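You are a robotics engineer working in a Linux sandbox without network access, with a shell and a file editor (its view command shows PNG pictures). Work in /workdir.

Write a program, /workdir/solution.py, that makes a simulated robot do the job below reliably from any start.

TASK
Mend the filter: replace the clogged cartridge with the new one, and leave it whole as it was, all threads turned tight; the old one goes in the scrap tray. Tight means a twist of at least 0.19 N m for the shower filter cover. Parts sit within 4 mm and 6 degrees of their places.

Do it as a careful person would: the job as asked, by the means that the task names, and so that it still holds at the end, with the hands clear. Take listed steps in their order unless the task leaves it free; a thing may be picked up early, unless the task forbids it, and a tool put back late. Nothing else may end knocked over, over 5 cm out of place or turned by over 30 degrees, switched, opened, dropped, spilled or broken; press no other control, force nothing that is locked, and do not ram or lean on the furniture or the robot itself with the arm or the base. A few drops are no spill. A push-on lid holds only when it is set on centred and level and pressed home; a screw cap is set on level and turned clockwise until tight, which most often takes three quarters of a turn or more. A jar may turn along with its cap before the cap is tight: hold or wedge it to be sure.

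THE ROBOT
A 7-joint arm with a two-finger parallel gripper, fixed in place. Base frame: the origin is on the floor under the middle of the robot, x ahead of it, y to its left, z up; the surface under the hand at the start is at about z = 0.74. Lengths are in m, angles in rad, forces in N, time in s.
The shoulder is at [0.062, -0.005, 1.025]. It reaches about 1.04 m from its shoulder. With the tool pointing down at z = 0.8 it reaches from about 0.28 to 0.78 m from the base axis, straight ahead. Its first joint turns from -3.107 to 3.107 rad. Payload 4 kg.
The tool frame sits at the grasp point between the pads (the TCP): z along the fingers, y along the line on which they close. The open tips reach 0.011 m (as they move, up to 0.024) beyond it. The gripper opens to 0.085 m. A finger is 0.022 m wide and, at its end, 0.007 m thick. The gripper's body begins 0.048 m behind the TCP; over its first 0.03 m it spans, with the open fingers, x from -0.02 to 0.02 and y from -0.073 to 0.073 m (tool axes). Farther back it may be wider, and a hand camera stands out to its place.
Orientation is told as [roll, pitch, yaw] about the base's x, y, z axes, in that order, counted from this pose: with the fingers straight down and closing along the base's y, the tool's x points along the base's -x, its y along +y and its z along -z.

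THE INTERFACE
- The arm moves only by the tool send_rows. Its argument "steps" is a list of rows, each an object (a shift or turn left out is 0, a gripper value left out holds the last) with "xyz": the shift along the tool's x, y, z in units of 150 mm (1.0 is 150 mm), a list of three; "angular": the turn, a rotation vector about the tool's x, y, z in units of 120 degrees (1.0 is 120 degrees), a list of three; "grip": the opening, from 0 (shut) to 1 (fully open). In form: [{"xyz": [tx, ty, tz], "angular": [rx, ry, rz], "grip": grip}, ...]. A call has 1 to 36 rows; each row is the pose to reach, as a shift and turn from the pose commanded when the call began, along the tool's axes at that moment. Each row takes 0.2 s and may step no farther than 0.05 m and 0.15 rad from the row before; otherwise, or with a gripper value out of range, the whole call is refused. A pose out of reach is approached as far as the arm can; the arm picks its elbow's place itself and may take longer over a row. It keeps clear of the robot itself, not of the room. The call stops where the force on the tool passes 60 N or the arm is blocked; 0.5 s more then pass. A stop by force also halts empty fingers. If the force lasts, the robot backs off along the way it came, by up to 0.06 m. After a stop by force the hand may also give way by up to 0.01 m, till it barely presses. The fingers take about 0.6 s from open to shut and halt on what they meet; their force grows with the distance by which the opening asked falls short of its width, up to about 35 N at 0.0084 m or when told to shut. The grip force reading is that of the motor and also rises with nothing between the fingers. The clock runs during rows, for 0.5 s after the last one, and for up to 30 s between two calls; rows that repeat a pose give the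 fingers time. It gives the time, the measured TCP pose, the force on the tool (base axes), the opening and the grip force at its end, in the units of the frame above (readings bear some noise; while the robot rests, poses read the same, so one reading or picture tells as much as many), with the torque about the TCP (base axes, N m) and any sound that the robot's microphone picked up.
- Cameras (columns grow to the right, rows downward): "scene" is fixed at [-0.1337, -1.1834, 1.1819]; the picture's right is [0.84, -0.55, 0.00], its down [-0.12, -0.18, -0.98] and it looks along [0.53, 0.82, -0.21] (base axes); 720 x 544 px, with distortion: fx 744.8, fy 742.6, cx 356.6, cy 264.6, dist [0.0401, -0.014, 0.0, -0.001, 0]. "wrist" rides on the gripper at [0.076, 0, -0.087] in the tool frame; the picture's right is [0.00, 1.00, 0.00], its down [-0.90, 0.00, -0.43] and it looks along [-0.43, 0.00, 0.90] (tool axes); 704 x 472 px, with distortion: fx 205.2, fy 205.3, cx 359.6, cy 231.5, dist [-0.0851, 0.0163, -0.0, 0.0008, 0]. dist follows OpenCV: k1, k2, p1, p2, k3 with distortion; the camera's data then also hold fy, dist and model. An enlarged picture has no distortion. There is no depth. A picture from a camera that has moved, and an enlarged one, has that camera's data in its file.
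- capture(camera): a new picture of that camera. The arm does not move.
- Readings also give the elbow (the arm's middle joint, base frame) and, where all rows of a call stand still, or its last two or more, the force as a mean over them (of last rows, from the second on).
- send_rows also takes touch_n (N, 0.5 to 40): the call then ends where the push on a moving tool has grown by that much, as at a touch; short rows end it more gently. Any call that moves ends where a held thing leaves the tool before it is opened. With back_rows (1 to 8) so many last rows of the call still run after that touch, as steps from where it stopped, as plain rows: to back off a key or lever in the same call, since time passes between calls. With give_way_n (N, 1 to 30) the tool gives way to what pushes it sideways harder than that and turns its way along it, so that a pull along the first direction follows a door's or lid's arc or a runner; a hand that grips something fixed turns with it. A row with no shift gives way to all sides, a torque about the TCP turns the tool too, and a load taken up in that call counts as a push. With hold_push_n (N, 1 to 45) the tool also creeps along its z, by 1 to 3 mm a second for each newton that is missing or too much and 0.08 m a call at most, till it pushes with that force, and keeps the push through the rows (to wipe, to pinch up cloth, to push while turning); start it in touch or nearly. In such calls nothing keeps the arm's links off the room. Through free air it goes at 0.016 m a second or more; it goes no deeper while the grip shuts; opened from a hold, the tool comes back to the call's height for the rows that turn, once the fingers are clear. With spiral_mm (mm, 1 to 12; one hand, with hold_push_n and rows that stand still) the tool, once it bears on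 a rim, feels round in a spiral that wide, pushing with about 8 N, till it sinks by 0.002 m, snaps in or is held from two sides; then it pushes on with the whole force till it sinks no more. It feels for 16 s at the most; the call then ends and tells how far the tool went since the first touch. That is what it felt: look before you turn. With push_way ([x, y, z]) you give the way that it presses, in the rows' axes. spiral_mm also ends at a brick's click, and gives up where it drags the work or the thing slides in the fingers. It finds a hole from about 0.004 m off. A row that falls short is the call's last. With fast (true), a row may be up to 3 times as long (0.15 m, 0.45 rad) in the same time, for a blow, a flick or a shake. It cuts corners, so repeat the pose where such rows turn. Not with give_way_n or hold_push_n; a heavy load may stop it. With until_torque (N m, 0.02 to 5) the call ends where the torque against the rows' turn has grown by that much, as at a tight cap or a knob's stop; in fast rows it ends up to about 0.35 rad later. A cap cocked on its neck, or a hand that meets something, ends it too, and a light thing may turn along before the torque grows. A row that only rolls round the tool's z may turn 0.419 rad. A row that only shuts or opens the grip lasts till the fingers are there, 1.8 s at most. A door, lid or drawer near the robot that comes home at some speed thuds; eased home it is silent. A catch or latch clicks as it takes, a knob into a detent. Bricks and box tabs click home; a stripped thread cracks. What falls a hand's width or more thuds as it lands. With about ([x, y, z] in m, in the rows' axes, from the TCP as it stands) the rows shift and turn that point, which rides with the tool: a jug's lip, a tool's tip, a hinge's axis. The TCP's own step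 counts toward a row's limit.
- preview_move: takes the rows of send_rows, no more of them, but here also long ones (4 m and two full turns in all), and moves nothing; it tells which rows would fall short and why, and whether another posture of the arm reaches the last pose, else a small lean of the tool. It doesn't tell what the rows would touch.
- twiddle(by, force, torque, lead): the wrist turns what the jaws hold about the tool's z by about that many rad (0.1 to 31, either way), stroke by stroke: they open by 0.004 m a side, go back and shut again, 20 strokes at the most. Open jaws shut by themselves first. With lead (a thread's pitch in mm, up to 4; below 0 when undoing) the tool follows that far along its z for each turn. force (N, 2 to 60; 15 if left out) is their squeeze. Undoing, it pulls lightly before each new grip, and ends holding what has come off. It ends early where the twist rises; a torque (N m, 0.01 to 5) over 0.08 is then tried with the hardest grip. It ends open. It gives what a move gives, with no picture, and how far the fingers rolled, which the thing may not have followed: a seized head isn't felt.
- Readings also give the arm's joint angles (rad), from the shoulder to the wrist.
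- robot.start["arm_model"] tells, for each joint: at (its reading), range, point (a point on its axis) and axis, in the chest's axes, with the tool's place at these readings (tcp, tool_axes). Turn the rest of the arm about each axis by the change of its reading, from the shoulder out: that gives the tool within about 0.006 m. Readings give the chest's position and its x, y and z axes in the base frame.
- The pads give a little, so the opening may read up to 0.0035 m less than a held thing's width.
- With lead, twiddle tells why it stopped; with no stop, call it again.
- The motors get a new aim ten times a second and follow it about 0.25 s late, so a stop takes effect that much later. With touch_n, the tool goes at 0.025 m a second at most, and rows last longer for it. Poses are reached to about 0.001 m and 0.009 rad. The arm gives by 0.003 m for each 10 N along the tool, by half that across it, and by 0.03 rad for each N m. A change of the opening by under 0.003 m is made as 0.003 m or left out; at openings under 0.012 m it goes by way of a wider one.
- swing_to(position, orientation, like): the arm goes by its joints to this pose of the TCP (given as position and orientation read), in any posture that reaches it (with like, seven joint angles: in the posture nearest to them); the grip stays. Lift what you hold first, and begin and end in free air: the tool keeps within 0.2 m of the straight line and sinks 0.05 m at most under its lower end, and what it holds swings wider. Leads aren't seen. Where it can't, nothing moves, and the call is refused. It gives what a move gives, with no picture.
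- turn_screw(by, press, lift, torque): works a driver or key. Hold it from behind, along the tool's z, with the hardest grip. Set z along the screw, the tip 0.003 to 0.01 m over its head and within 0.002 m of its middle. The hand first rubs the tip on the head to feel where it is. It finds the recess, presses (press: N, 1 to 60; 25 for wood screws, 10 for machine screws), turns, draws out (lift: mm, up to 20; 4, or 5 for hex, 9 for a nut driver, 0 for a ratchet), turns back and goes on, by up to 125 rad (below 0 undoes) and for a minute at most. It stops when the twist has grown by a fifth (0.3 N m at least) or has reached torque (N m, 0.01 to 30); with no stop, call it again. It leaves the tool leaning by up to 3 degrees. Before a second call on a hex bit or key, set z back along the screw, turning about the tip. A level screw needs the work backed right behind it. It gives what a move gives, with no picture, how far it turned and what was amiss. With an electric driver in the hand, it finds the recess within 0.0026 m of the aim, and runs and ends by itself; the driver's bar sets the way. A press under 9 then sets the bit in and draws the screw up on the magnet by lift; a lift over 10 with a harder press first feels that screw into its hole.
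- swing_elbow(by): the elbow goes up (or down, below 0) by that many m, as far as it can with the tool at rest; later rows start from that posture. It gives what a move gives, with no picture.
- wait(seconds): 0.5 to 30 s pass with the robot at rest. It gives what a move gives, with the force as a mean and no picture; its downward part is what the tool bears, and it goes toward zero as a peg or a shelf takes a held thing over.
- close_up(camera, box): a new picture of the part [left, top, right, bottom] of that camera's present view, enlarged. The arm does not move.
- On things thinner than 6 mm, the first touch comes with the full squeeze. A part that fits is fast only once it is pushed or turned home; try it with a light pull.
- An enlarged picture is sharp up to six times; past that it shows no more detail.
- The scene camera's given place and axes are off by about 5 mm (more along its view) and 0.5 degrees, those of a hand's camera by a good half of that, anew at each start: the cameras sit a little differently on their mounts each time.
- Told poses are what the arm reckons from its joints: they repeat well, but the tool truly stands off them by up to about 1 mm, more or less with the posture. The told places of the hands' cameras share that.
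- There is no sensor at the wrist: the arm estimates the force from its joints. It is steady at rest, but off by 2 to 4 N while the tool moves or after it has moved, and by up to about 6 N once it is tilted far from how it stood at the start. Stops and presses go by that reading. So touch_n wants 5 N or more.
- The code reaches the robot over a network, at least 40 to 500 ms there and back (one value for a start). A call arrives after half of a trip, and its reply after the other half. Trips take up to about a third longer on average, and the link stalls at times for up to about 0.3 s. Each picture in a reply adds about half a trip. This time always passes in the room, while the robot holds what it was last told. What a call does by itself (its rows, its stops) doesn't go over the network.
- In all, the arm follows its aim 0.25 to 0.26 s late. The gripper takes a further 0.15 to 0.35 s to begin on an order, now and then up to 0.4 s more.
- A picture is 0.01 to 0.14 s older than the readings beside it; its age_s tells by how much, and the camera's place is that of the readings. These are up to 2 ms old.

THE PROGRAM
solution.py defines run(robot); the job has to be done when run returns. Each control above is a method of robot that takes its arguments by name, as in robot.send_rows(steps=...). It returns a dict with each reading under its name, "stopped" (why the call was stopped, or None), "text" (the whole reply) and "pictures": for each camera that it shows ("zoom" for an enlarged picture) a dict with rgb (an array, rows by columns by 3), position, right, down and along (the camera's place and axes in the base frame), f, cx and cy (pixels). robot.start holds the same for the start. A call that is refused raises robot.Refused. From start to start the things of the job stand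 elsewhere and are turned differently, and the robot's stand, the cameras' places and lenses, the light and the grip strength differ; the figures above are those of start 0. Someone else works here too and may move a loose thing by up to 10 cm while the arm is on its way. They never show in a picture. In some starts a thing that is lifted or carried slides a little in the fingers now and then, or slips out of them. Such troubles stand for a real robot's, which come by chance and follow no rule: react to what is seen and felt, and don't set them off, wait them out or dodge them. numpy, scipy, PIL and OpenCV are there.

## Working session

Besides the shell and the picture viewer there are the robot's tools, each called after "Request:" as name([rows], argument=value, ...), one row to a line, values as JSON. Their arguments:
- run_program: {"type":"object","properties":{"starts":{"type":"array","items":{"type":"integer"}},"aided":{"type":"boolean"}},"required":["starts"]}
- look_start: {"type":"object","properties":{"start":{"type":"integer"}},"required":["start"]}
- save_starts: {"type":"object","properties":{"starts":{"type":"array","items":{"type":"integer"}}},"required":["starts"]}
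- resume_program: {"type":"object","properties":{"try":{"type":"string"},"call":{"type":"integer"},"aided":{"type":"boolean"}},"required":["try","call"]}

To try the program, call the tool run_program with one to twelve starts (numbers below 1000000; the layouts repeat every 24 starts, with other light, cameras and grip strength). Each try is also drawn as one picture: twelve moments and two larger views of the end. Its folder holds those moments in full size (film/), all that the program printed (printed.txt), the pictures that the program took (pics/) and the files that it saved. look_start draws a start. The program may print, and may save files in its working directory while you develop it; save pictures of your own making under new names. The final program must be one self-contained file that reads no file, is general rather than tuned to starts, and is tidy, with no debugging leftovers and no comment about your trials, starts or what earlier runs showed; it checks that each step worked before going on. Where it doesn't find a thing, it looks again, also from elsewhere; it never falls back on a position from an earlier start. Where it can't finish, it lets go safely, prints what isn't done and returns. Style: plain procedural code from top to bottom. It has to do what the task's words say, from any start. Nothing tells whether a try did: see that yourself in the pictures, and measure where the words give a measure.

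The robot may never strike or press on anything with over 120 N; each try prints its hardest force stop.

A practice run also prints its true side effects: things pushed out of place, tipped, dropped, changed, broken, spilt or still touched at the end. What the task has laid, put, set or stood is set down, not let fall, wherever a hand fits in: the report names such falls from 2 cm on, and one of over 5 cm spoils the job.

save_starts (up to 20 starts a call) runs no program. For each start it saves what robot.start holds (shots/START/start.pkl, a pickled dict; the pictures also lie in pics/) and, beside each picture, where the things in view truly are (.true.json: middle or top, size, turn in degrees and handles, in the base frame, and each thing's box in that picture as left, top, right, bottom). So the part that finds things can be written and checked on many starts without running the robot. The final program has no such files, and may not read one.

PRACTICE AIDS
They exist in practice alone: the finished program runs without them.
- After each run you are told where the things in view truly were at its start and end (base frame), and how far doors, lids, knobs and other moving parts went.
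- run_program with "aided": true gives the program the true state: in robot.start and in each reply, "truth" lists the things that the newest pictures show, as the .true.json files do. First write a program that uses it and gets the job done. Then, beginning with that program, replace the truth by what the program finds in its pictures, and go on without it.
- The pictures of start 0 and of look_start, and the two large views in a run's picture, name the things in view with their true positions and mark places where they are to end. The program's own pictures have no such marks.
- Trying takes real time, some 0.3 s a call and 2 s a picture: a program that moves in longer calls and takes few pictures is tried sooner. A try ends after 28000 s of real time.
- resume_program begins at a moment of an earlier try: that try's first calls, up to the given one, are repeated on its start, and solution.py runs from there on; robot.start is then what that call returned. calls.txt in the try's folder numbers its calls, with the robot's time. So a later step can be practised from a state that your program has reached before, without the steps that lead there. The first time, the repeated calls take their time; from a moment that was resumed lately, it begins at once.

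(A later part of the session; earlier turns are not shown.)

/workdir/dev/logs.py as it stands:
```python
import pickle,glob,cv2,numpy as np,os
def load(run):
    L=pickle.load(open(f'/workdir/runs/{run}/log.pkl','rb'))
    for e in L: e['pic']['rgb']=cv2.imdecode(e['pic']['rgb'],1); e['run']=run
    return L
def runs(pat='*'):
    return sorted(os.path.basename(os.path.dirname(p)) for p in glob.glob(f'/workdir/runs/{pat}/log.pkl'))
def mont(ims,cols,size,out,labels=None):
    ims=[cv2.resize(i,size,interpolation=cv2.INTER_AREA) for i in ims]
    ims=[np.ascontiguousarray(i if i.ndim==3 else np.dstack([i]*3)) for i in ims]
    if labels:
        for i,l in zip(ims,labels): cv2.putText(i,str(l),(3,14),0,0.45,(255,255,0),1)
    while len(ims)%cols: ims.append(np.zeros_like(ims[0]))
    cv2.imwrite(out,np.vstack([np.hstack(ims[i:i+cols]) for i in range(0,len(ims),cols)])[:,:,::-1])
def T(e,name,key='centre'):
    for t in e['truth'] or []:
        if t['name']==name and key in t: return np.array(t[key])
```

Request:
run_program(starts=[0,4], aided=true)

```text
start 0: the program ran to its end; ended at 482 s after 232 calls; force stops 0; side effects: none; picture: runs/021_start0/film.png
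truly, at the start (base frame, m): new cartridge middle [0.517, -0.099, 0.773], turned 66.0 degrees; shower filter cover middle [0.615, -0.05, 0.827], turned -90.0 degrees; scrap tray top [0.62, 0.27, 0.744], turned -90.0 degrees; scrap tray middle [0.62, 0.27, 0.755], turned -90.0 degrees
truly, at the end (base frame, m): new cartridge middle [0.517, -0.099, 0.773], turned 66.0 degrees; sediment pad middle [0.69, 0.053, 0.745], turned -91.0 degrees; shower filter cover middle [0.54, 0.086, 0.782], turned -180.0 degrees; clogged cartridge middle [0.617, -0.051, 0.805], turned -87.0 degrees; scrap tray top [0.62, 0.27, 0.744], turned -90.0 degrees; scrap tray middle [0.62, 0.27, 0.755], turned -90.0 degrees; short divider middle [0.605, 0.555, 0.765], turned -90.0 degrees; short divider middle [0.655, 0.555, 0.765], turned -90.0 degrees; forked post middle [0.71, 0.555, 0.784], turned -50.0 degrees; shower filter housing middle [0.616, -0.05, 0.772], turned -90.0 degrees; slotted parts holder middle [0.635, 0.615, 0.753], turned -90.0 degrees; long divider middle [0.55, 0.615, 0.765], turned -90.0 degrees; long divider middle [0.5, 0.615, 0.765], turned -90.0 degrees; bamboo framed mirror middle [0.77, 0.615, 0.803], turned -90.0 degrees; short divider middle [0.605, 0.675, 0.765], turned -90.0 degrees; short divider middle [0.655, 0.675, 0.765], turned -90.0 degrees
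128 Trying to set the cover aside: the cover slipped out of the fingers.
155 Trying to set the cover aside: the cover has moved.
 in <lambda>
    wrap('fit',lambda r,part,v,g: say('fit',desc(part,r)))
                                            ~~~~^^^^^^^^
  File "solution.py", line 1163, in desc
    def desc(part,p): return 'None' if p is None else '%s %s tilt %.1f sc %.2f %s'%(part.name,mm(p.top),tilt_of(p.turn),p.score,err(part,p))
                                                                                                                                ~~~^^^^^^^^
  File "solution.py", line 1162, in err
    return 'err %s true tilt %s'%(mm(place.top-place.turn[:,2]*TOPOFF[part.name]-t['centre']),t['tilt'])
                                                               ~~~~~~^^^^^^^^^^^
KeyError: 'scrap tray'

232  481.3 end real 419 cpu 99

start 4: the program ran to its end; ended at 318 s after 162 calls; force stops 0; side effects: sf cover is still touched; picture: runs/021_start4/film.png
truly, at the start (base frame, m): new cartridge middle [0.77, 0.113, 0.773], turned 159.0 degrees; shower filter cover middle [0.565, 0.0, 0.827], turned -90.0 degrees; scrap tray top [0.57, 0.32, 0.744], turned -90.0 degrees; leaflet middle [0.721, -0.275, 0.873], turned -90.0 degrees; shower filter housing middle [0.565, 0.0, 0.772], turned -90.0 degrees
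truly, at the end (base frame, m): new cartridge middle [0.77, 0.113, 0.773], turned 159.0 degrees; sediment pad middle [0.565, -0.001, 0.836], turned -97.0 degrees; shower filter cover middle [0.579, -0.173, 1.075], turned -116.0 degrees; clogged cartridge middle [0.566, -0.001, 0.805], turned -85.0 degrees; scrap tray top [0.57, 0.32, 0.744], turned -90.0 degrees; leaflet middle [0.721, -0.275, 0.873], turned -90.0 degrees; shower filter housing middle [0.565, -0.001, 0.772], turned -90.0 degrees
129 Trying to set the cover aside: nothing bears the cover.
137 While freeing the hand: nothing bears the cover.
145 While freeing the hand: nothing bears the cover.
155 While freeing the hand: nothing bears the cover.
in run
    if not attempt(name, step):
           ~~~~~~~^^^^^^^^^^^^
  File "solution.py", line 1207, in attempt
    say('==',name,'real %.0f cpu %.0f'%(time.time()-D.t0,time.process_time()-D.c0)); return _at(name,step)
                                                                                            ~~~^^^^^^^^^^^
  File "solution.py", line 1108, in attempt
    step()
    ~~~~^^
  File "solution.py", line 975, in remove_cover
    place = find(COVER)
  File "solution.py", line 704, in find
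    for guess in guesses(part):
                 ~~~~~~~^^^^^^
  File "solution.py", line 695, in guesses
    last = world.places[part.name]
           ~~~~~~~~~~~~^^^^^^^^^^^
KeyError: 'cover'

162  317.4 end real 300 cpu 63
```

```bash
cd /workdir; cut -c1-230 runs/021_start0/trace.txt; echo; cut -c1-230 runs/021_start4/trace.txt | sed -n 1,45p
```

```text
  1    0.0     swing_to {'position': [0.5, 0.0, 1.1099999999999999], 'orientation': [0.0, 0.0, -1.5707963267948966], 'like': [0.0, 0.5, 0.0, 1.1, 0.0, 1.5, 1.57]} [0.4997, 0.0, 1.1106] [0.003, -0.002, -1.568] F [0.0, 0.1, 0.9] T [
  2    3.5     send_rows {} [0.4998, 0.0002, 1.1103] [0.001, -0.002, -1.566] F [-0.1, 0.0, 0.9] T [0.09, 0.0, -0.11] w 0.0851 ['mean force: [-0.03, 0.03, 0.87]', "joints allow a turn about the tool's z of: [4.887, -1.571]"]
  2    4.5 == find the parts real 2 cpu 0
 11   16.1 map front 0.425 ['cover [611.9, -49.9, 869.0] tilt 0.0 sc 0.35 err [-3.1, 0.1, 0.0] true tilt 0', 'new cartridge [513.9, -98.7, 799.0] tilt 0.0 sc 0.57 err [-3.1, 0.3, 0.5] true tilt 0', 'scrap tray [617.8, 270.6, 770.0
 23   58.6 calib cover [614.6, -50.3, 869.0] tilt 0.0 sc 0.36 err [-0.4, -0.3, 0.0] true tilt 0 mount [4.0, -1.0, 2.8, -0.5, -0.8, -0.6]
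 23   58.6 == unscrew the cover real 71 cpu 38
 33   73.7 fit cover [614.7, -50.0, 869.0] tilt 0.0 sc 0.49 err [-0.3, -0.0, 0.0] true tilt 0
 34   73.7     send_rows {} [0.6147, -0.0499, 0.9385] [-0.005, 0.002, -1.574] F [0.9, -0.7, 0.0] T [0.25, 0.18, 0.09] w 0.0572 ['mean force: [0.9, -0.74, -0.02]', "joints allow a turn about the tool's z of: [5.236, -1.92]"]
 36   79.8     send_rows {} [0.6144, -0.0498, 0.8994] [-0.005, 0.0, -2.62] F [0.5, 0.0, 0.2] T [0.17, -0.23, 0.09] w 0.0572 ['mean force: [0.38, -0.02, 0.14]', "joints allow a turn about the tool's z of: [4.363, -3.142]"]
 39   82.8     send_rows {'touch_n': 10} [0.6154, -0.0505, 0.8737] [0.007, -0.003, -2.62] F [0.5, 0.2, 0.8] T [0.0, 0.13, 0.25] w 0.0572 ["joints allow a turn about the tool's z of: [4.363, -3.142]"]
 40   84.9     send_rows {} [0.6154, -0.0506, 0.8741] [0.007, -0.003, -2.62] F [0.3, 0.2, 0.9] T [0.0, 0.12, 0.26] w 0.0572 ['mean force: [0.39, 0.3, 0.78]', "joints allow a turn about the tool's z of: [4.363, -3.142]"]
 41   85.9     send_rows {} [0.6153, -0.0504, 0.8742] [0.009, -0.003, -2.62] F [-0.3, 0.4, 0.4] T [0.01, 0.03, 0.24] w 0.0439 ['mean force: [-0.09, 0.35, 0.58]', "joints allow a turn about the tool's z of: [4.363, -3.142]"]
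 43   91.8     send_rows {} [0.6157, -0.0501, 0.8748] [-0.007, -0.003, -0.52] F [0.1, -0.1, 0.4] T [-0.01, -0.11, 0.05] w 0.0569 ['mean force: [0.23, 0.83, -0.16]', "joints allow a turn about the tool's z of: [6.283, -1.047]"]
 45   97.3     send_rows {} [0.6158, -0.0501, 0.8743] [0.009, -0.004, -2.618] F [0.4, 0.1, -0.2] T [-0.06, -0.01, -0.02] w 0.0439 ['mean force: [0.43, 0.04, -0.28]', "joints allow a turn about the tool's z of: [4.363, -3.142]"]
 47  103.3     send_rows {} [0.6156, -0.0506, 0.8753] [-0.002, -0.003, -0.525] F [-0.4, 0.7, -0.7] T [-0.18, -0.13, 0.21] w 0.0569 ['mean force: [0.09, 0.62, -0.89]', "joints allow a turn about the tool's z of: [6.283, -1.047]"]
 49  109.0     send_rows {} [0.6154, -0.0505, 0.8751] [0.007, -0.005, -2.618] F [0.8, 0.0, -0.2] T [0.04, 0.01, -0.08] w 0.0439 ['mean force: [0.75, -0.24, -0.15]', "joints allow a turn about the tool's z of: [4.363, -3.142]"]
 51  114.9     send_rows {} [0.6155, -0.0506, 0.8761] [-0.005, -0.004, -0.52] F [0.7, -0.7, -0.1] T [-0.18, 0.06, -0.12] w 0.0569 ['mean force: [0.7, 0.57, -0.09]', "joints allow a turn about the tool's z of: [6.283, -1.047]"]
 53  120.4     send_rows {} [0.6156, -0.0504, 0.8764] [0.009, 0.0, -2.618] F [0.1, -0.2, 0.6] T [0.03, -0.12, -0.01] w 0.0439 ['mean force: [0.14, -0.14, 0.68]', "joints allow a turn about the tool's z of: [4.363, -3.142]"]
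 55  126.4     send_rows {} [0.6154, -0.0503, 0.8769] [-0.007, -0.004, -0.524] F [0.0, 0.1, -0.8] T [-0.09, 0.06, 0.07] w 0.0569 ['mean force: [0.04, 0.53, -0.71]', "joints allow a turn about the tool's z of: [6.283, -1.047]"]
 57  131.9     send_rows {} [0.6149, -0.0504, 0.877] [0.005, -0.002, -2.618] F [0.4, 0.1, -1.8] T [0.0, -0.09, -0.06] w 0.0439 ['mean force: [0.26, 0.26, -1.73]', "joints allow a turn about the tool's z of: [4.363, -3.142]"]
 59  138.1     send_rows {} [0.6156, -0.0502, 0.8777] [-0.009, -0.007, -0.523] F [0.6, 0.1, -1.7] T [0.03, 0.04, 0.1] w 0.0569 ['mean force: [0.53, 0.13, -1.62]', "joints allow a turn about the tool's z of: [6.283, -1.047]"]
 61  143.5     send_rows {} [0.6153, -0.0505, 0.8778] [0.003, -0.004, -2.617] F [1.0, -0.8, -1.1] T [-0.02, 0.14, 0.05] w 0.0439 ['mean force: [0.9, -0.77, -0.93]', "joints allow a turn about the tool's z of: [4.363, -3.142]"]
 63  149.5     send_rows {} [0.6151, -0.0501, 0.8784] [-0.002, -0.007, -0.522] F [-0.1, 1.0, 0.5] T [-0.17, -0.01, 0.07] w 0.0569 ['mean force: [-0.19, 0.96, 0.49]', "joints allow a turn about the tool's z of: [6.283, -1.047]"]
 65  155.0     send_rows {} [0.6159, -0.0501, 0.8784] [0.007, -0.004, -2.616] F [0.1, -0.2, -0.4] T [-0.09, -0.11, -0.02] w 0.0439 ['mean force: [0.06, -0.16, -0.3]', "joints allow a turn about the tool's z of: [4.363, -3.142]"]
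 67  161.0     send_rows {} [0.6154, -0.0499, 0.8791] [-0.007, -0.005, -0.52] F [0.0, 0.7, 0.0] T [-0.16, -0.05, 0.01] w 0.0569 ['mean force: [0.08, 0.97, 0.04]', "joints allow a turn about the tool's z of: [6.283, -1.047]"]
 69  166.4     send_rows {} [0.6154, -0.0504, 0.8792] [0.007, -0.003, -2.618] F [0.0, -0.9, 0.7] T [0.15, -0.17, 0.08] w 0.0439 ['mean force: [0.01, -0.93, 0.87]', "joints allow a turn about the tool's z of: [4.363, -3.142]"]
 71  172.4     send_rows {} [0.6152, -0.0503, 0.88] [-0.009, -0.007, -0.525] F [0.5, -0.1, 0.4] T [-0.11, -0.07, 0.1] w 0.0569 ['mean force: [0.51, -0.16, 0.64]', "joints allow a turn about the tool's z of: [6.283, -1.047]"]
 73  177.9     send_rows {} [0.615, -0.0503, 0.88] [0.005, -0.006, -2.614] F [0.5, 0.2, 0.1] T [0.11, -0.22, 0.11] w 0.0439 ['mean force: [0.53, 0.18, 0.01]', "joints allow a turn about the tool's z of: [4.363, -3.142]"]
 75  184.8     send_rows {} [0.6145, -0.0507, 0.8797] [-0.007, -0.005, -0.522] F [0.9, 0.2, -0.5] T [-0.06, 0.01, 0.04] w 0.0569 ['mean force: [1.05, 0.37, 1.18]', "joints allow a turn about the tool's z of: [6.283, -1.047]"]
 77  190.3     send_rows {} [0.6142, -0.0511, 0.8802] [0.003, -0.002, -2.616] F [1.1, 0.2, 0.6] T [-0.16, -0.13, -0.03] w 0.0439 ['mean force: [0.99, 0.22, 0.66]', "joints allow a turn about the tool's z of: [4.363, -3.142]"]
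 79  196.3     send_rows {} [0.6151, -0.0511, 0.8801] [-0.006, -0.007, -0.524] F [0.6, -0.5, -0.2] T [0.1, -0.03, -0.03] w 0.0569 ['mean force: [0.72, 0.02, -0.12]', "joints allow a turn about the tool's z of: [6.283, -1.047]"]
 81  198.9     send_rows {} [0.6146, -0.0502, 0.9063] [-0.003, -0.009, -0.522] F [-0.8, -0.6, -0.4] T [0.2, -0.23, 0.01] w 0.0569 ['mean force: [-0.83, -0.67, -0.48]', "joints allow a turn about the tool's z of: [6.283, -0.873]"]
 87  204.5 fit cover [614.4, -50.0, 875.1] tilt 0.0 sc 0.47 err [-0.6, -0.0, 0.1] true tilt 0
 88  204.5     send_rows {} [0.6147, -0.0501, 0.9455] [0.002, -0.007, -1.569] F [-0.2, -0.7, -0.9] T [-0.08, -0.08, 0.01] w 0.0569 ['mean force: [-0.2, -0.69, -0.85]', "joints allow a turn about the tool's z of: [5.236, -1.92]"]
 90  210.7     send_rows {} [0.6142, -0.0506, 0.9064] [0.007, 0.0, -2.614] F [0.3, 0.5, 0.2] T [-0.07, -0.14, 0.14] w 0.0569 ['mean force: [0.24, 0.49, 0.16]', "joints allow a turn about the tool's z of: [4.363, -2.967]"]
 93  213.5     send_rows {'touch_n': 10} [0.6139, -0.05, 0.8792] [-0.005, 0.001, -2.615] F [0.5, 0.3, 0.0] T [0.06, -0.14, 0.25] w 0.0569 ["joints allow a turn about the tool's z of: [4.363, -3.142]"]
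 94  215.7     send_rows {} [0.6141, -0.0501, 0.8797] [-0.005, 0.003, -2.615] F [0.4, 0.4, 0.1] T [0.04, -0.14, 0.26] w 0.0569 ['mean force: [0.45, 0.3, 0.02]', "joints allow a turn about the tool's z of: [4.363, -3.142]"]
 95  216.6     send_rows {} [0.6141, -0.0502, 0.8801] [-0.005, 0.003, -2.615] F [0.7, 0.3, 0.5] T [-0.01, -0.11, 0.17] w 0.0439 ['mean force: [0.61, 0.31, 0.45]', "joints allow a turn about the tool's z of: [4.363, -3.142]"]
 97  222.6     send_rows {} [0.6137, -0.0497, 0.88] [-0.002, 0.0, -0.52] F [1.3, 0.0, 0.5] T [0.24, 0.02, -0.1] w 0.0569 ['mean force: [1.85, -0.62, -0.19]', "joints allow a turn about the tool's z of: [6.283, -1.047]"]
 99  228.1     send_rows {} [0.6145, -0.0503, 0.8797] [-0.004, 0.0, -2.615] F [0.9, 0.8, -0.1] T [0.08, 0.04, 0.07] w 0.0439 ['mean force: [0.66, 0.72, -0.05]', "joints allow a turn about the tool's z of: [4.363, -3.142]"]
101  234.0     send_rows {} [0.6139, -0.0501, 0.8799] [0.0, 0.0, -0.518] F [1.1, 0.7, 0.5] T [-0.13, 0.21, 0.11] w 0.0569 ['mean force: [1.02, -0.24, 0.9]', "joints allow a turn about the tool's z of: [6.283, -1.047]"]
103  236.5     send_rows {} [0.614, -0.0496, 0.9065] [0.0, 0.0, -0.518] F [-0.1, -0.1, -0.3] T [0.0, -0.13, 0.09] w 0.0569 ['mean force: [-0.08, -0.1, -0.26]', "joints allow a turn about the tool's z of: [6.283, -0.873]"]
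103  237.5 == set the cover aside real 226 cpu 45
113  251.8 fit cover [615.0, -50.0, 875.4] tilt 0.0 sc 0.47 err [-0.0, -0.0, 0.4] true tilt 0
114  251.8 grip cover [615.0, -50.0, 879.9] [-0.0, 0.0, -90.0] lean 0
115  251.8     send_rows {} [0.6147, -0.0498, 0.9454] [0.004, 0.003, -1.569] F [0.7, 0.2, 0.4] T [0.15, -0.04, -0.08] w 0.0608 ['mean force: [0.67, 0.21, 0.59]', "joints allow a turn about the tool's z of: [5.236, -1.92]"]
118  258.2     send_rows {} [0.6145, -0.0495, 0.9066] [0.004, 0.003, -1.569] F [-0.7, 1.0, 0.1] T [-0.08, -0.36, 0.2] w 0.0608 ['mean force: [-0.77, 0.98, 0.19]', "joints allow a turn about the tool's z of: [5.411, -1.92]"]
121  261.7     send_rows {'touch_n': 10} [0.6154, -0.0499, 0.8793] [-0.002, -0.005, -1.569] F [0.0, -0.1, 1.0] T [-0.05, -0.07, 0.1] w 0.0608 ["joints allow a turn about the tool's z of: [5.411, -2.094]"]
122  263.8     send_rows {} [0.6148, -0.0498, 0.8797] [0.002, 0.002, -1.569] F [0.3, 0.2, -0.2] T [0.11, 0.0, 0.14] w 0.0439 ['mean force: [0.32, 0.06, 0.09]', "joints allow a turn about the tool's z of: [5.411, -2.094]"]
124  267.0     send_rows {} [0.6146, -0.0499, 0.8962] [0.002, 0.002, -1.569] F [0.3, 0.1, -2.0] T [-0.02, 0.01, 0.06] w 0.0439 ['mean force: [0.37, 0.15, -1.91]', "joints allow a turn about the tool's z of: [5.411, -2.094]"]
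125  267.9 gauge cover [614.6, -56.6, 883.3] tilt 6.2 sc 0.25 err [0.6, -11.2, -8.4] true tilt 0 off [-6.8, -0.0, 12.9] lean 6.4 w 0.0439
128  270.9     send_rows {} [0.6849, 0.0221, 0.8812] [0.0, 0.035, -1.569] F [0.1, 0.6, 0.0] T [-0.07, -0.06, -0.08] w 0.0 ["joints allow a turn about the tool's z of: [5.061, -1.92]", 'stopped in row 9: the held thing left the too
128  273.4 carry SETBACK the cover slipped out of the fingers
128  273.4 PRINT Trying to set the cover aside: the cover slipped out of the fingers.
129  273.4     send_rows {} [0.6848, 0.0219, 0.8815] [0.002, 0.037, -1.569] F [0.1, 0.8, -0.1] T [-0.09, -0.06, -0.08] w 0.0605 ['mean force: [0.08, 0.68, -0.14]', "joints allow a turn about the tool's z of: [5.061, -1.92]"]
130  274.9     send_rows {} [0.6848, 0.0219, 0.8814] [0.002, 0.037, -1.569] F [0.2, 0.7, -0.1] T [-0.07, -0.05, -0.08] w 0.0605 ['mean force: [0.13, 0.68, -0.15]', "joints allow a turn about the tool's z of: [5.061, -1.92]"]
138  292.2 search ['cover [805.0, -11.1, 760.0] tilt 116.0 sc 0.41 err [2.5, -0.7, 0.4] true tilt 117', 'cover [603.4, -101.7, 760.0] tilt 115.1 sc 0.28 err [-214.2, -24.6, -0.2] true tilt 117', 'cover [625.7, -20.7, 760.0] tilt 1
143  316.6     preview short would fall short: row 6, 7, 8, 10, 11 (row 6: joint 4 at its end (1 is at the shoulder); short by 0.005 m and 0.157 rad; another posture of the arm re
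144  316.6     preview short would fall short: row 7, 8, 9, 10, 11, 12 (row 7: joint 4 at its end (1 is at the shoulder); short by 0.008 m and 0.332 rad; another posture of the ar
145  316.6     preview short would fall short: row 6, 7, 8, 10 (row 6: joint 4 at its end (1 is at the shoulder); short by 0.009 m and 0.349 rad; another posture of the arm reache
148  322.2 fit cover [803.4, -10.9, 759.1] tilt 116.6 sc 0.29 err [0.7, -0.4, -0.1] true tilt 117
149  322.2     preview short would fall short: row 2, 3, 4, 5, 6, 7, 8, 9, 10, 11, 12, 13, 14, 15 (row 2: joint 4 at its end (1 is at the shoulder); short by 0.002 m and 0.105 rad
150  322.2     preview short would fall short: row 2, 3, 4, 5, 6, 7, 8, 9, 10, 11, 12, 13, 14, 15 (row 2: joint 4 at its end (1 is at the shoulder); short by 0.002 m and 0.105 rad
151  322.2 grip cover [820.3, -39.6, 784.5] [-63.0, 60.0, -276.0] lean -45
152  322.2     send_rows {} [0.8052, -0.0106, 0.8635] [0.005, -0.265, 0.524] F [-0.1, 0.3, 0.7] T [-0.21, -0.05, -0.05] w 0.0851 ['mean force: [0.07, 0.26, 0.63]', "joints allow a turn about the tool's z of: [0.698, -5.76]"]
155  336.2 PRINT Trying to set the cover aside: the cover has moved.
156  336.2     send_rows {} [0.8201, -0.039, 0.8835] [-1.1, 1.042, 1.456] F [-0.1, 2.3, 2.8] T [-0.12, 0.16, -0.15] w 0.0851 ['mean force: [-0.02, 2.34, 2.85]', "joints allow a turn about the tool's z of: [4.712, -6.283]"]
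157  337.7     send_rows {} [0.8201, -0.039, 0.8835] [-1.1, 1.042, 1.456] F [-0.1, 2.3, 2.8] T [-0.12, 0.16, -0.16] w 0.0851 ['mean force: [-0.02, 2.34, 2.82]', "joints allow a turn about the tool's z of: [4.712, -6.283]"]
168  364.0 fit cover [802.7, -10.9, 760.6] tilt 116.9 sc 0.31 err [-0.2, -0.4, 1.6] true tilt 117
169  364.0 grip cover [820.0, -42.9, 790.7] [38.0, -44.0, -66.0] lean 70
170  364.0     send_rows {} [0.8037, -0.0107, 0.8628] [0.0, -0.26, -0.784] F [-0.3, 1.2, 0.1] T [-0.14, -0.2, 0.1] w 0.0851 ['mean force: [-0.21, 1.13, 0.09]', "joints allow a turn about the tool's z of: [2.443, -3.84]"]
173  372.6     send_rows {} [0.8204, -0.0425, 0.8839] [0.669, -0.759, -1.149] F [1.8, 3.6, 1.0] T [-0.64, 0.32, -0.21] w 0.0851 ['mean force: [1.81, 3.62, 1.01]', "joints allow a turn about the tool's z of: [4.887, -4.014]"]
174  374.2     send_rows {'touch_n': 10} [0.8195, -0.043, 0.8373] [0.669, -0.759, -1.15] F [1.5, 2.5, 2.6] T [-0.27, 0.43, -0.19] w 0.0851 ["joints allow a turn about the tool's z of: [4.887, -4.014]"]
175  377.3     send_rows {'touch_n': 10} [0.8199, -0.042, 0.7907] [0.668, -0.759, -1.148] F [0.0, 2.9, 2.8] T [-0.47, 0.25, -0.25] w 0.0851 ["joints allow a turn about the tool's z of: [4.712, -4.189]"]
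176  380.4     send_rows {} [0.8199, -0.0429, 0.791] [0.669, -0.759, -1.152] F [0.4, 1.7, 1.5] T [-0.32, 0.1, -0.26] w 0.0743 ['mean force: [0.18, 1.81, 1.88]', "joints allow a turn about the tool's z of: [4.712, -4.189]"]
178  384.6     send_rows {} [0.8201, -0.0424, 0.8413] [0.669, -0.759, -1.15] F [0.0, 3.2, 1.0] T [-0.48, 0.19, -0.11] w 0.0743 ['mean force: [-0.12, 3.28, 1.06]', "joints allow a turn about the tool's z of: [4.887, -4.014]"]
179  385.6 gauge cover [802.6, -9.0, 809.6] tilt 116.3 sc 0.35 err [-0.1, -1.6, 0.3] true tilt 116 off [49.1, 0.0, -3.7] lean 69.4 w 0.0743
184  400.5 carried [539.6, 84.7, 823.0] [527.7, 77.8, 813.7] [0.0, 69.0, -150.0]
185  400.5 gauge cover [538.8, 84.5, 861.7] tilt 0.8 sc 0.34 err [-0.7, -1.1, 0.7] true tilt 1 off [49.9, 0.0, -4.7] lean 68.7 w 0.0743
187  402.9     send_rows {'touch_n': 5} [0.5276, 0.078, 0.7761] [-0.002, 1.199, -2.62] F [0.5, 1.1, 2.9] T [-0.63, 0.38, -0.23] w 0.0743 ["joints allow a turn about the tool's z of: [5.411, -3.142]", "stopped in row 12: the force 
187  406.1 touch excess 1.3
188  406.1     send_rows {} [0.5276, 0.0781, 0.776] [-0.002, 1.199, -2.62] F [0.8, 1.5, 2.4] T [-0.68, 0.4, -0.23] w 0.0851 ['mean force: [0.76, 1.37, 2.39]', "joints allow a turn about the tool's z of: [5.411, -3.142]"]
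190  412.2     send_rows {} [0.5288, 0.078, 0.8613] [-0.005, 1.199, -2.622] F [1.0, 2.2, 1.3] T [-0.39, 0.24, -0.08] w 0.0851 ['mean force: [1.04, 2.25, 1.22]', "joints allow a turn about the tool's z of: [5.411, -1.047]"]
190  413.3 == set the pad aside real 354 cpu 86
200  429.9 fit pad [614.1, -50.4, 840.6] tilt 0.0 sc 0.64 err [0.1, -0.4, -0.4] true tilt 0
201  429.9 grip pad [614.1, -50.4, 853.6] [0.0, 0.0, -90.0] lean 0
202  429.9     send_rows {} [0.6146, -0.0503, 0.9114] [0.0, 0.0, -1.571] F [1.2, 0.1, -0.2] T [-0.1, -0.02, 0.17] w 0.0644 ['mean force: [1.15, -0.03, -0.24]', "joints allow a turn about the tool's z of: [5.411, -1.92]"]
205  433.6     send_rows {} [0.6143, -0.0496, 0.8716] [0.0, 0.0, -1.571] F [0.5, 1.5, 0.4] T [-0.04, -0.08, 0.05] w 0.0644 ['mean force: [0.45, 1.46, 0.42]', "joints allow a turn about the tool's z of: [5.411, -2.094]"]
207  436.0     send_rows {'touch_n': 10} [0.6141, -0.0508, 0.8531] [-0.002, 0.0, -1.571] F [0.8, 0.5, -0.5] T [-0.03, 0.11, -0.03] w 0.0644 ["joints allow a turn about the tool's z of: [5.411, -2.094]"]
208  437.7     send_rows {} [0.6143, -0.0507, 0.8534] [-0.002, 0.0, -1.571] F [0.8, 0.7, -0.5] T [0.0, 0.09, -0.05] w 0.0464 ['mean force: [0.88, 0.65, -0.44]', "joints allow a turn about the tool's z of: [5.411, -2.094]"]
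213  449.4     send_rows {} [0.6141, -0.051, 0.8833] [0.004, -0.005, -1.569] F [-0.2, 0.6, 0.3] T [-0.05, -0.22, -0.08] w 0.0461 ['mean force: [-0.18, 0.64, 0.17]', "joints allow a turn about the tool's z of: [5.411, -2.094]"]
214  450.4 gauge pad [614.1, -49.6, 871.8] tilt 0.4 sc 0.43 err [0.2, 1.5, 0.8] true tilt 1 off [1.5, -0.0, 11.5] lean -0.6 w 0.0461
216  454.6 carried [689.6, 54.7, 749.5] [689.6, 53.3, 799.1] [0.0, -1.0, -90.0]
217  454.6 gauge pad [689.9, 49.9, 774.6] tilt 25.7 sc 0.35 err [0.8, -5.3, -10.9] true tilt 1 off [1.5, -0.0, 11.5] lean -0.6 w 0.0461
218  454.6     send_rows {} [0.6898, 0.053, 0.7988] [-0.002, -0.012, -1.569] F [1.4, 0.5, -0.4] T [-0.23, -0.12, 0.11] w 0.0461 ['mean force: [1.34, 0.53, -0.28]', "joints allow a turn about the tool's z of: [5.061, -1.92]"]
219  456.1     send_rows {'touch_n': 5} [0.6902, 0.053, 0.7626] [0.005, -0.01, -1.569] F [0.6, 0.7, -0.5] T [-0.02, -0.08, -0.12] w 0.0461 ["joints allow a turn about the tool's z of: [5.061, -1.92]", "stopped in row 13: the force
219  459.4 touch excess 1.6
220  459.4     send_rows {} [0.6903, 0.0529, 0.7626] [0.005, -0.01, -1.569] F [0.8, 0.7, -0.8] T [-0.04, -0.03, -0.11] w 0.0648 ['mean force: [0.7, 0.77, -0.67]', "joints allow a turn about the tool's z of: [5.061, -1.92]"]
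222  462.4     send_rows {} [0.6895, 0.0526, 0.8614] [0.005, -0.01, -1.569] F [0.6, -0.2, -0.2] T [0.06, 0.11, -0.1] w 0.0648 ['mean force: [0.58, -0.19, -0.26]', "joints allow a turn about the tool's z of: [4.887, -1.92]"]
222  463.4 == put the clogged cartridge in the tray real 402 cpu 91
232  481.3 end real 419 cpu 99

  1    0.0     swing_to {'position': [0.5, 0.0, 1.1099999999999999], 'orientation': [0.0, 0.0, -1.5707963267948966], 'like': [0.0, 0.5, 0.0, 1.1, 0.0, 1.5, 1.57]} [0.5, -0.0005, 1.1098] [0.0, 0.002, -1.573] F [0.8, -0.4, -0.3] T [
  2   12.4     send_rows {} [0.5, -0.0005, 1.1098] [0.0, 0.002, -1.573] F [0.8, -0.4, -0.3] T [0.11, 0.17, -0.08] w 0.0851 ['mean force: [0.85, -0.39, -0.29]', "joints allow a turn about the tool's z of: [4.887, -1.571]"]
  2   13.2 == find the parts real 6 cpu 0
 11   22.3 map front 0.38 ['cover [564.9, 1.0, 869.0] tilt 0.0 sc 0.38 err [-0.1, 1.0, 0.0] true tilt 0', 'new cartridge [769.5, 113.2, 799.0] tilt 0.0 sc 0.55 err [-0.5, 0.3, 0.5] true tilt 0', 'scrap tray [570.0, 320.6, 770.0] t
 23   64.9 calib cover [564.0, 0.5, 869.0] tilt 0.0 sc 0.44 err [-1.0, 0.5, 0.0] true tilt 0 mount [-0.8, 1.2, -0.9, 0.5, 0.0, 0.7]
 23   64.9 == unscrew the cover real 72 cpu 37
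 33   78.4 fit cover [563.9, 0.2, 868.9] tilt 0.0 sc 0.48 err [-1.1, 0.2, -0.1] true tilt 0
 34   78.4     send_rows {} [0.564, 0.001, 0.9391] [-0.002, -0.002, -1.571] F [-0.1, -0.5, 0.5] T [0.17, -0.1, -0.18] w 0.057 ['mean force: [0.0, -0.47, 0.44]', "joints allow a turn about the tool's z of: [5.411, -2.269]"]
 36   84.3     send_rows {} [0.564, 0.0008, 0.8998] [-0.002, -0.002, -2.616] F [1.4, -0.3, 0.2] T [0.18, 0.28, -0.11] w 0.057 ['mean force: [1.39, -0.29, 0.18]', "joints allow a turn about the tool's z of: [4.363, -3.316]"]
 39   87.0     send_rows {'touch_n': 10} [0.5644, 0.0001, 0.8737] [-0.003, 0.005, -2.616] F [1.7, -1.1, 0.3] T [0.11, 0.35, -0.08] w 0.057 ["joints allow a turn about the tool's z of: [4.363, -3.316]"]
 40   89.1     send_rows {} [0.5646, 0.0, 0.874] [-0.003, 0.007, -2.616] F [1.7, -1.2, 0.2] T [0.1, 0.37, -0.07] w 0.057 ['mean force: [1.69, -1.15, 0.15]', "joints allow a turn about the tool's z of: [4.363, -3.316]"]
 41   89.9     send_rows {} [0.5647, -0.0001, 0.8742] [-0.005, 0.007, -2.616] F [1.9, -1.3, 0.2] T [0.14, 0.35, -0.07] w 0.0441 ['mean force: [1.76, -1.26, 0.24]', "joints allow a turn about the tool's z of: [4.363, -3.316]"]
 43   95.8     send_rows {} [0.5649, -0.0002, 0.8749] [0.0, 0.002, -0.521] F [1.5, -1.3, -0.8] T [0.17, 0.32, -0.23] w 0.0567 ['mean force: [1.29, -1.72, -0.68]', "joints allow a turn about the tool's z of: [6.283, -1.222]"]
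 45  101.1     send_rows {} [0.5653, 0.0004, 0.875] [-0.007, 0.003, -2.62] F [1.9, -1.7, -0.5] T [0.15, 0.28, -0.22] w 0.0441 ['mean force: [1.77, -1.52, -0.48]', "joints allow a turn about the tool's z of: [4.363, -3.316]"]
 47  106.8     send_rows {} [0.565, 0.0005, 0.8756] [0.002, -0.002, -0.524] F [1.5, -0.6, 0.3] T [0.17, 0.14, -0.26] w 0.0567 ['mean force: [1.02, -0.81, 0.6]', "joints allow a turn about the tool's z of: [6.283, -1.222]"]
 49  112.0     send_rows {} [0.5648, 0.0002, 0.8752] [-0.007, 0.003, -2.622] F [1.5, -0.8, -1.5] T [0.2, 0.22, -0.13] w 0.0441 ['mean force: [1.43, -0.7, -1.55]', "joints allow a turn about the tool's z of: [4.363, -3.316]"]
 51  117.8     send_rows {} [0.5649, 0.0003, 0.8763] [0.002, 0.0, -0.523] F [1.3, -1.6, -0.8] T [0.29, 0.25, -0.18] w 0.0567 ['mean force: [1.22, -2.17, -0.57]', "joints allow a turn about the tool's z of: [6.283, -1.222]"]
 53  123.0     send_rows {} [0.5647, 0.0001, 0.8761] [-0.005, 0.003, -2.622] F [2.0, -0.1, 0.5] T [0.11, 0.31, -0.22] w 0.0441 ['mean force: [1.88, 0.05, 0.26]', "joints allow a turn about the tool's z of: [4.363, -3.316]"]
 55  128.9     send_rows {} [0.5647, -0.0002, 0.8767] [0.002, -0.001, -0.524] F [1.4, -0.5, 0.1] T [0.06, 0.1, -0.16] w 0.0567 ['mean force: [1.02, -0.92, 0.27]', "joints allow a turn about the tool's z of: [6.283, -1.222]"]
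 57  134.1     send_rows {} [0.5651, 0.0, 0.8767] [-0.005, 0.005, -2.618] F [1.9, -0.8, 0.8] T [0.14, 0.3, -0.25] w 0.0441 ['mean force: [1.78, -0.64, 0.56]', "joints allow a turn about the tool's z of: [4.363, -3.316]"]
 59  139.8     send_rows {} [0.5648, 0.0001, 0.8779] [0.005, 0.0, -0.525] F [1.5, 0.1, -0.1] T [-0.02, 0.17, -0.21] w 0.0567 ['mean force: [1.05, -0.62, -0.35]', "joints allow a turn about the tool's z of: [6.283, -1.222]"]
 61  145.1     send_rows {} [0.5647, 0.0002, 0.8775] [-0.006, 0.003, -2.62] F [1.3, -1.8, -1.0] T [0.23, 0.26, -0.27] w 0.0441 ['mean force: [1.26, -1.61, -1.1]', "joints allow a turn about the tool's z of: [4.363, -3.316]"]
 63  150.8     send_rows {} [0.5654, 0.0003, 0.8784] [0.005, -0.002, -0.524] F [0.9, -0.2, -1.3] T [0.24, 0.13, -0.27] w 0.0567 ['mean force: [0.27, -0.56, -0.89]', "joints allow a turn about the tool's z of: [6.283, -1.222]"]
 65  156.1     send_rows {} [0.565, 0.0, 0.8782] [-0.003, 0.003, -2.621] F [1.4, -1.0, 0.4] T [0.18, 0.24, -0.1] w 0.0441 ['mean force: [1.28, -0.77, 0.32]', "joints allow a turn about the tool's z of: [4.363, -3.316]"]
 67  161.9     send_rows {} [0.5651, 0.0005, 0.8789] [0.007, -0.002, -0.522] F [1.2, -1.6, 0.2] T [0.39, 0.24, -0.14] w 0.0567 ['mean force: [1.31, -1.64, 0.44]', "joints allow a turn about the tool's z of: [6.283, -1.222]"]
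 69  167.0     send_rows {} [0.565, 0.0006, 0.8794] [-0.005, 0.005, -2.616] F [0.6, -1.6, 0.5] T [0.31, 0.1, -0.13] w 0.0441 ['mean force: [0.57, -1.41, 0.4]', "joints allow a turn about the tool's z of: [4.363, -3.316]"]
 71  172.7     send_rows {} [0.5647, 0.0003, 0.8798] [0.0, 0.0, -0.525] F [1.6, -0.9, 0.5] T [0.36, 0.26, -0.16] w 0.0567 ['mean force: [0.8, -1.5, -0.11]', "joints allow a turn about the tool's z of: [6.283, -1.222]"]
 73  178.1     send_rows {} [0.5653, 0.0002, 0.8794] [-0.004, 0.005, -2.62] F [1.4, -0.3, -0.5] T [0.16, 0.1, -0.18] w 0.0441 ['mean force: [1.23, -0.18, -0.54]', "joints allow a turn about the tool's z of: [4.363, -3.316]"]
 75  183.8     send_rows {} [0.5652, 0.0007, 0.8803] [0.007, 0.0, -0.525] F [1.7, 0.1, -0.7] T [0.1, 0.25, -0.14] w 0.0567 ['mean force: [1.13, -0.24, -0.58]', "joints allow a turn about the tool's z of: [6.283, -1.222]"]
 77  188.9     send_rows {} [0.5649, 0.0004, 0.8805] [-0.002, 0.005, -2.618] F [0.9, -1.6, -0.3] T [0.31, 0.08, -0.09] w 0.0441 ['mean force: [0.79, -1.51, -0.39]', "joints allow a turn about the tool's z of: [4.363, -3.316]"]
 79  194.7     send_rows {} [0.5647, 0.0003, 0.8805] [0.002, 0.003, -0.524] F [-0.3, 0.4, -0.2] T [0.13, -0.09, -0.21] w 0.0567 ['mean force: [0.1, 0.15, -0.47]', "joints allow a turn about the tool's z of: [6.283, -1.222]"]
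 81  196.9     send_rows {} [0.5648, 0.0004, 0.9069] [0.002, 0.003, -0.524] F [0.7, 0.6, -1.2] T [-0.08, 0.07, -0.28] w 0.0567 ['mean force: [0.66, 0.61, -1.17]', "joints allow a turn about the tool's z of: [6.283, -1.222]"]
 87  201.8 fit cover [563.9, 0.5, 874.8] tilt 0.0 sc 0.45 err [-1.1, 0.5, -0.2] true tilt 0
 88  201.8     send_rows {} [0.5646, 0.0001, 0.9454] [0.004, 0.004, -1.571] F [1.0, -1.8, 0.6] T [0.43, 0.16, -0.23] w 0.0567 ['mean force: [0.96, -1.8, 0.54]', "joints allow a turn about the tool's z of: [5.411, -2.269]"]
 90  207.4     send_rows {} [0.5649, 0.0003, 0.9062] [-0.004, 0.002, -2.62] F [1.0, -0.5, -0.4] T [0.29, 0.05, -0.12] w 0.0567 ['mean force: [1.01, -0.5, -0.43]', "joints allow a turn about the tool's z of: [4.363, -3.316]"]
 93  209.8     send_rows {'touch_n': 10} [0.5631, 0.0002, 0.8791] [-0.002, -0.007, -2.611] F [0.8, -0.5, 0.7] T [0.24, 0.2, -0.06] w 0.0567 ["joints allow a turn about the tool's z of: [4.363, -3.316]"]
 94  211.8     send_rows {} [0.5633, 0.0002, 0.8795] [-0.002, -0.005, -2.611] F [0.8, -0.4, 0.7] T [0.22, 0.21, -0.05] w 0.0567 ['mean force: [0.78, -0.44, 0.67]', "joints allow a turn about the tool's z of: [4.363, -3.316]"]
 95  212.7     send_rows {} [0.5635, 0.0001, 0.8796] [-0.002, -0.005, -2.611] F [0.9, -0.7, 0.5] T [0.28, 0.22, -0.05] w 0.0441 ['mean force: [0.79, -0.63, 0.7]', "joints allow a turn about the tool's z of: [4.363, -3.316]"]
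 97  218.5     send_rows {} [0.5635, 0.0006, 0.8793] [-0.002, 0.002, -0.52] F [0.3, -1.3, 0.0] T [0.36, 0.08, -0.19] w 0.0567 ['mean force: [0.88, -1.82, 0.59]', "joints allow a turn about the tool's z of: [6.283, -1.222]"]
 99  223.8     send_rows {} [0.5636, 0.0003, 0.8799] [-0.004, -0.004, -2.615] F [0.4, -0.7, 1.8] T [0.26, 0.15, -0.13] w 0.0441 ['mean force: [0.33, -0.57, 0.75]', "joints allow a turn about the tool's z of: [4.363, -3.316]"]
101  229.7     send_rows {} [0.5632, 0.0, 0.8787] [0.0, 0.009, -0.519] F [1.0, -0.7, -0.5] T [0.06, 0.19, -0.19] w 0.0567 ['mean force: [1.44, -0.84, 0.68]', "joints allow a turn about the tool's z of: [6.283, -1.222]"]
103  232.0     send_rows {} [0.5633, 0.0003, 0.9055] [0.0, 0.007, -0.52] F [1.3, -0.5, -0.1] T [0.11, 0.25, -0.4] w 0.0567 ['mean force: [1.34, -0.51, -0.15]', "joints allow a turn about the tool's z of: [6.283, -1.222]"]
103  232.8 == set the cover aside real 222 cpu 44
113  244.4 fit cover [564.3, 0.2, 874.8] tilt 0.0 sc 0.46 err [-0.7, 0.2, -0.2] true tilt 0
114  244.4 grip cover [564.3, 0.2, 879.2] [-0.0, 0.0, -90.0] lean 0
```

```bash
cd /workdir; cat > dev/tr.sh <<'E'
#!/bin/bash
# usage: tr.sh RUN [from call] [to call] [cols]
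awk -v a=${2:-0} -v b=${3:-99999} '$1>=a && $1<=b' /workdir/runs/$1/trace.txt | grep -v "send_rows {} .*mean force" | sed -E "s/\"joints allow[^\"]*\",? ?//; s/ +/ /g" | cut -c1-${4:-200}
E
chmod +x dev/tr.sh; dev/tr.sh 021_start4 120 140 260
cat > /tmp/v.py <<'E'
import sys; sys.path.insert(0,'dev')
from logs import *
L=[e for r in ('021_start0','021_start4') for e in load(r) if e['hold']]
mont([e['pic']['rgb'] for e in L[:8]],4,(440,314),'/tmp/m.png',[e['run']+' '+str(e['tag']) for e in L])
E
python /tmp/v.py
```

```text
123 256.5 gauge cover [563.3, -5.9, 884.0] tilt 8.9 sc 0.27 err [-0.9, -12.3, -7.5] true tilt 0 off [-5.7, -0.0, 11.5] lean 8.9 w 0.0441
126 262.2 carried [504.0, -134.5, 823.0] [504.0, -130.6, 873.2] [0.0, 9.0, -90.0]
127 262.2 gauge cover [503.6, -148.9, 858.3] tilt 14.2 sc 0.10 err [-0.6, -60.2, -25.5] true tilt 69 off [-5.7, -0.0, 11.5] lean 8.9 w 0.0427
129 264.3 send_rows {'touch_n': 5} [0.504, -0.1309, 0.8254] [-0.003, 0.154, -1.568] F [0.9, -1.1, -0.9] T [0.12, 0.14, -0.11] w 0.0427 []
129 267.5 set_down SETBACK nothing bears the cover
129 267.5 PRINT Trying to set the cover aside: nothing bears the cover.
132 270.4 gauge cover [503.6, -148.2, 859.6] tilt 14.4 sc 0.10 err [-0.6, -59.7, -25.1] true tilt 69 off [-5.7, -0.0, 11.5] lean 8.9 w 0.0427
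134 273.1 carried [504.0, -134.5, 823.0] [504.0, -130.6, 873.2] [0.0, 9.0, -90.0]
135 273.1 gauge cover [503.7, -149.0, 858.3] tilt 14.2 sc 0.10 err [-0.5, -60.3, -26.4] true tilt 69 off [-5.7, -0.0, 11.5] lean 8.9 w 0.0427
137 275.2 send_rows {'touch_n': 5} [0.5033, -0.1308, 0.8252] [-0.005, 0.155, -1.568] F [0.8, -1.1, -0.8] T [0.33, 0.11, -0.23] w 0.0427 []
137 278.5 set_down SETBACK nothing bears the cover
137 278.5 PRINT While freeing the hand: nothing bears the cover.
140 281.4 gauge cover [503.9, -145.8, 862.4] tilt 15.2 sc 0.10 err [-0.3, -58.8, -22.1] true tilt 69 off [-5.7, -0.0, 11.5] lean 8.9 w 0.0427
```

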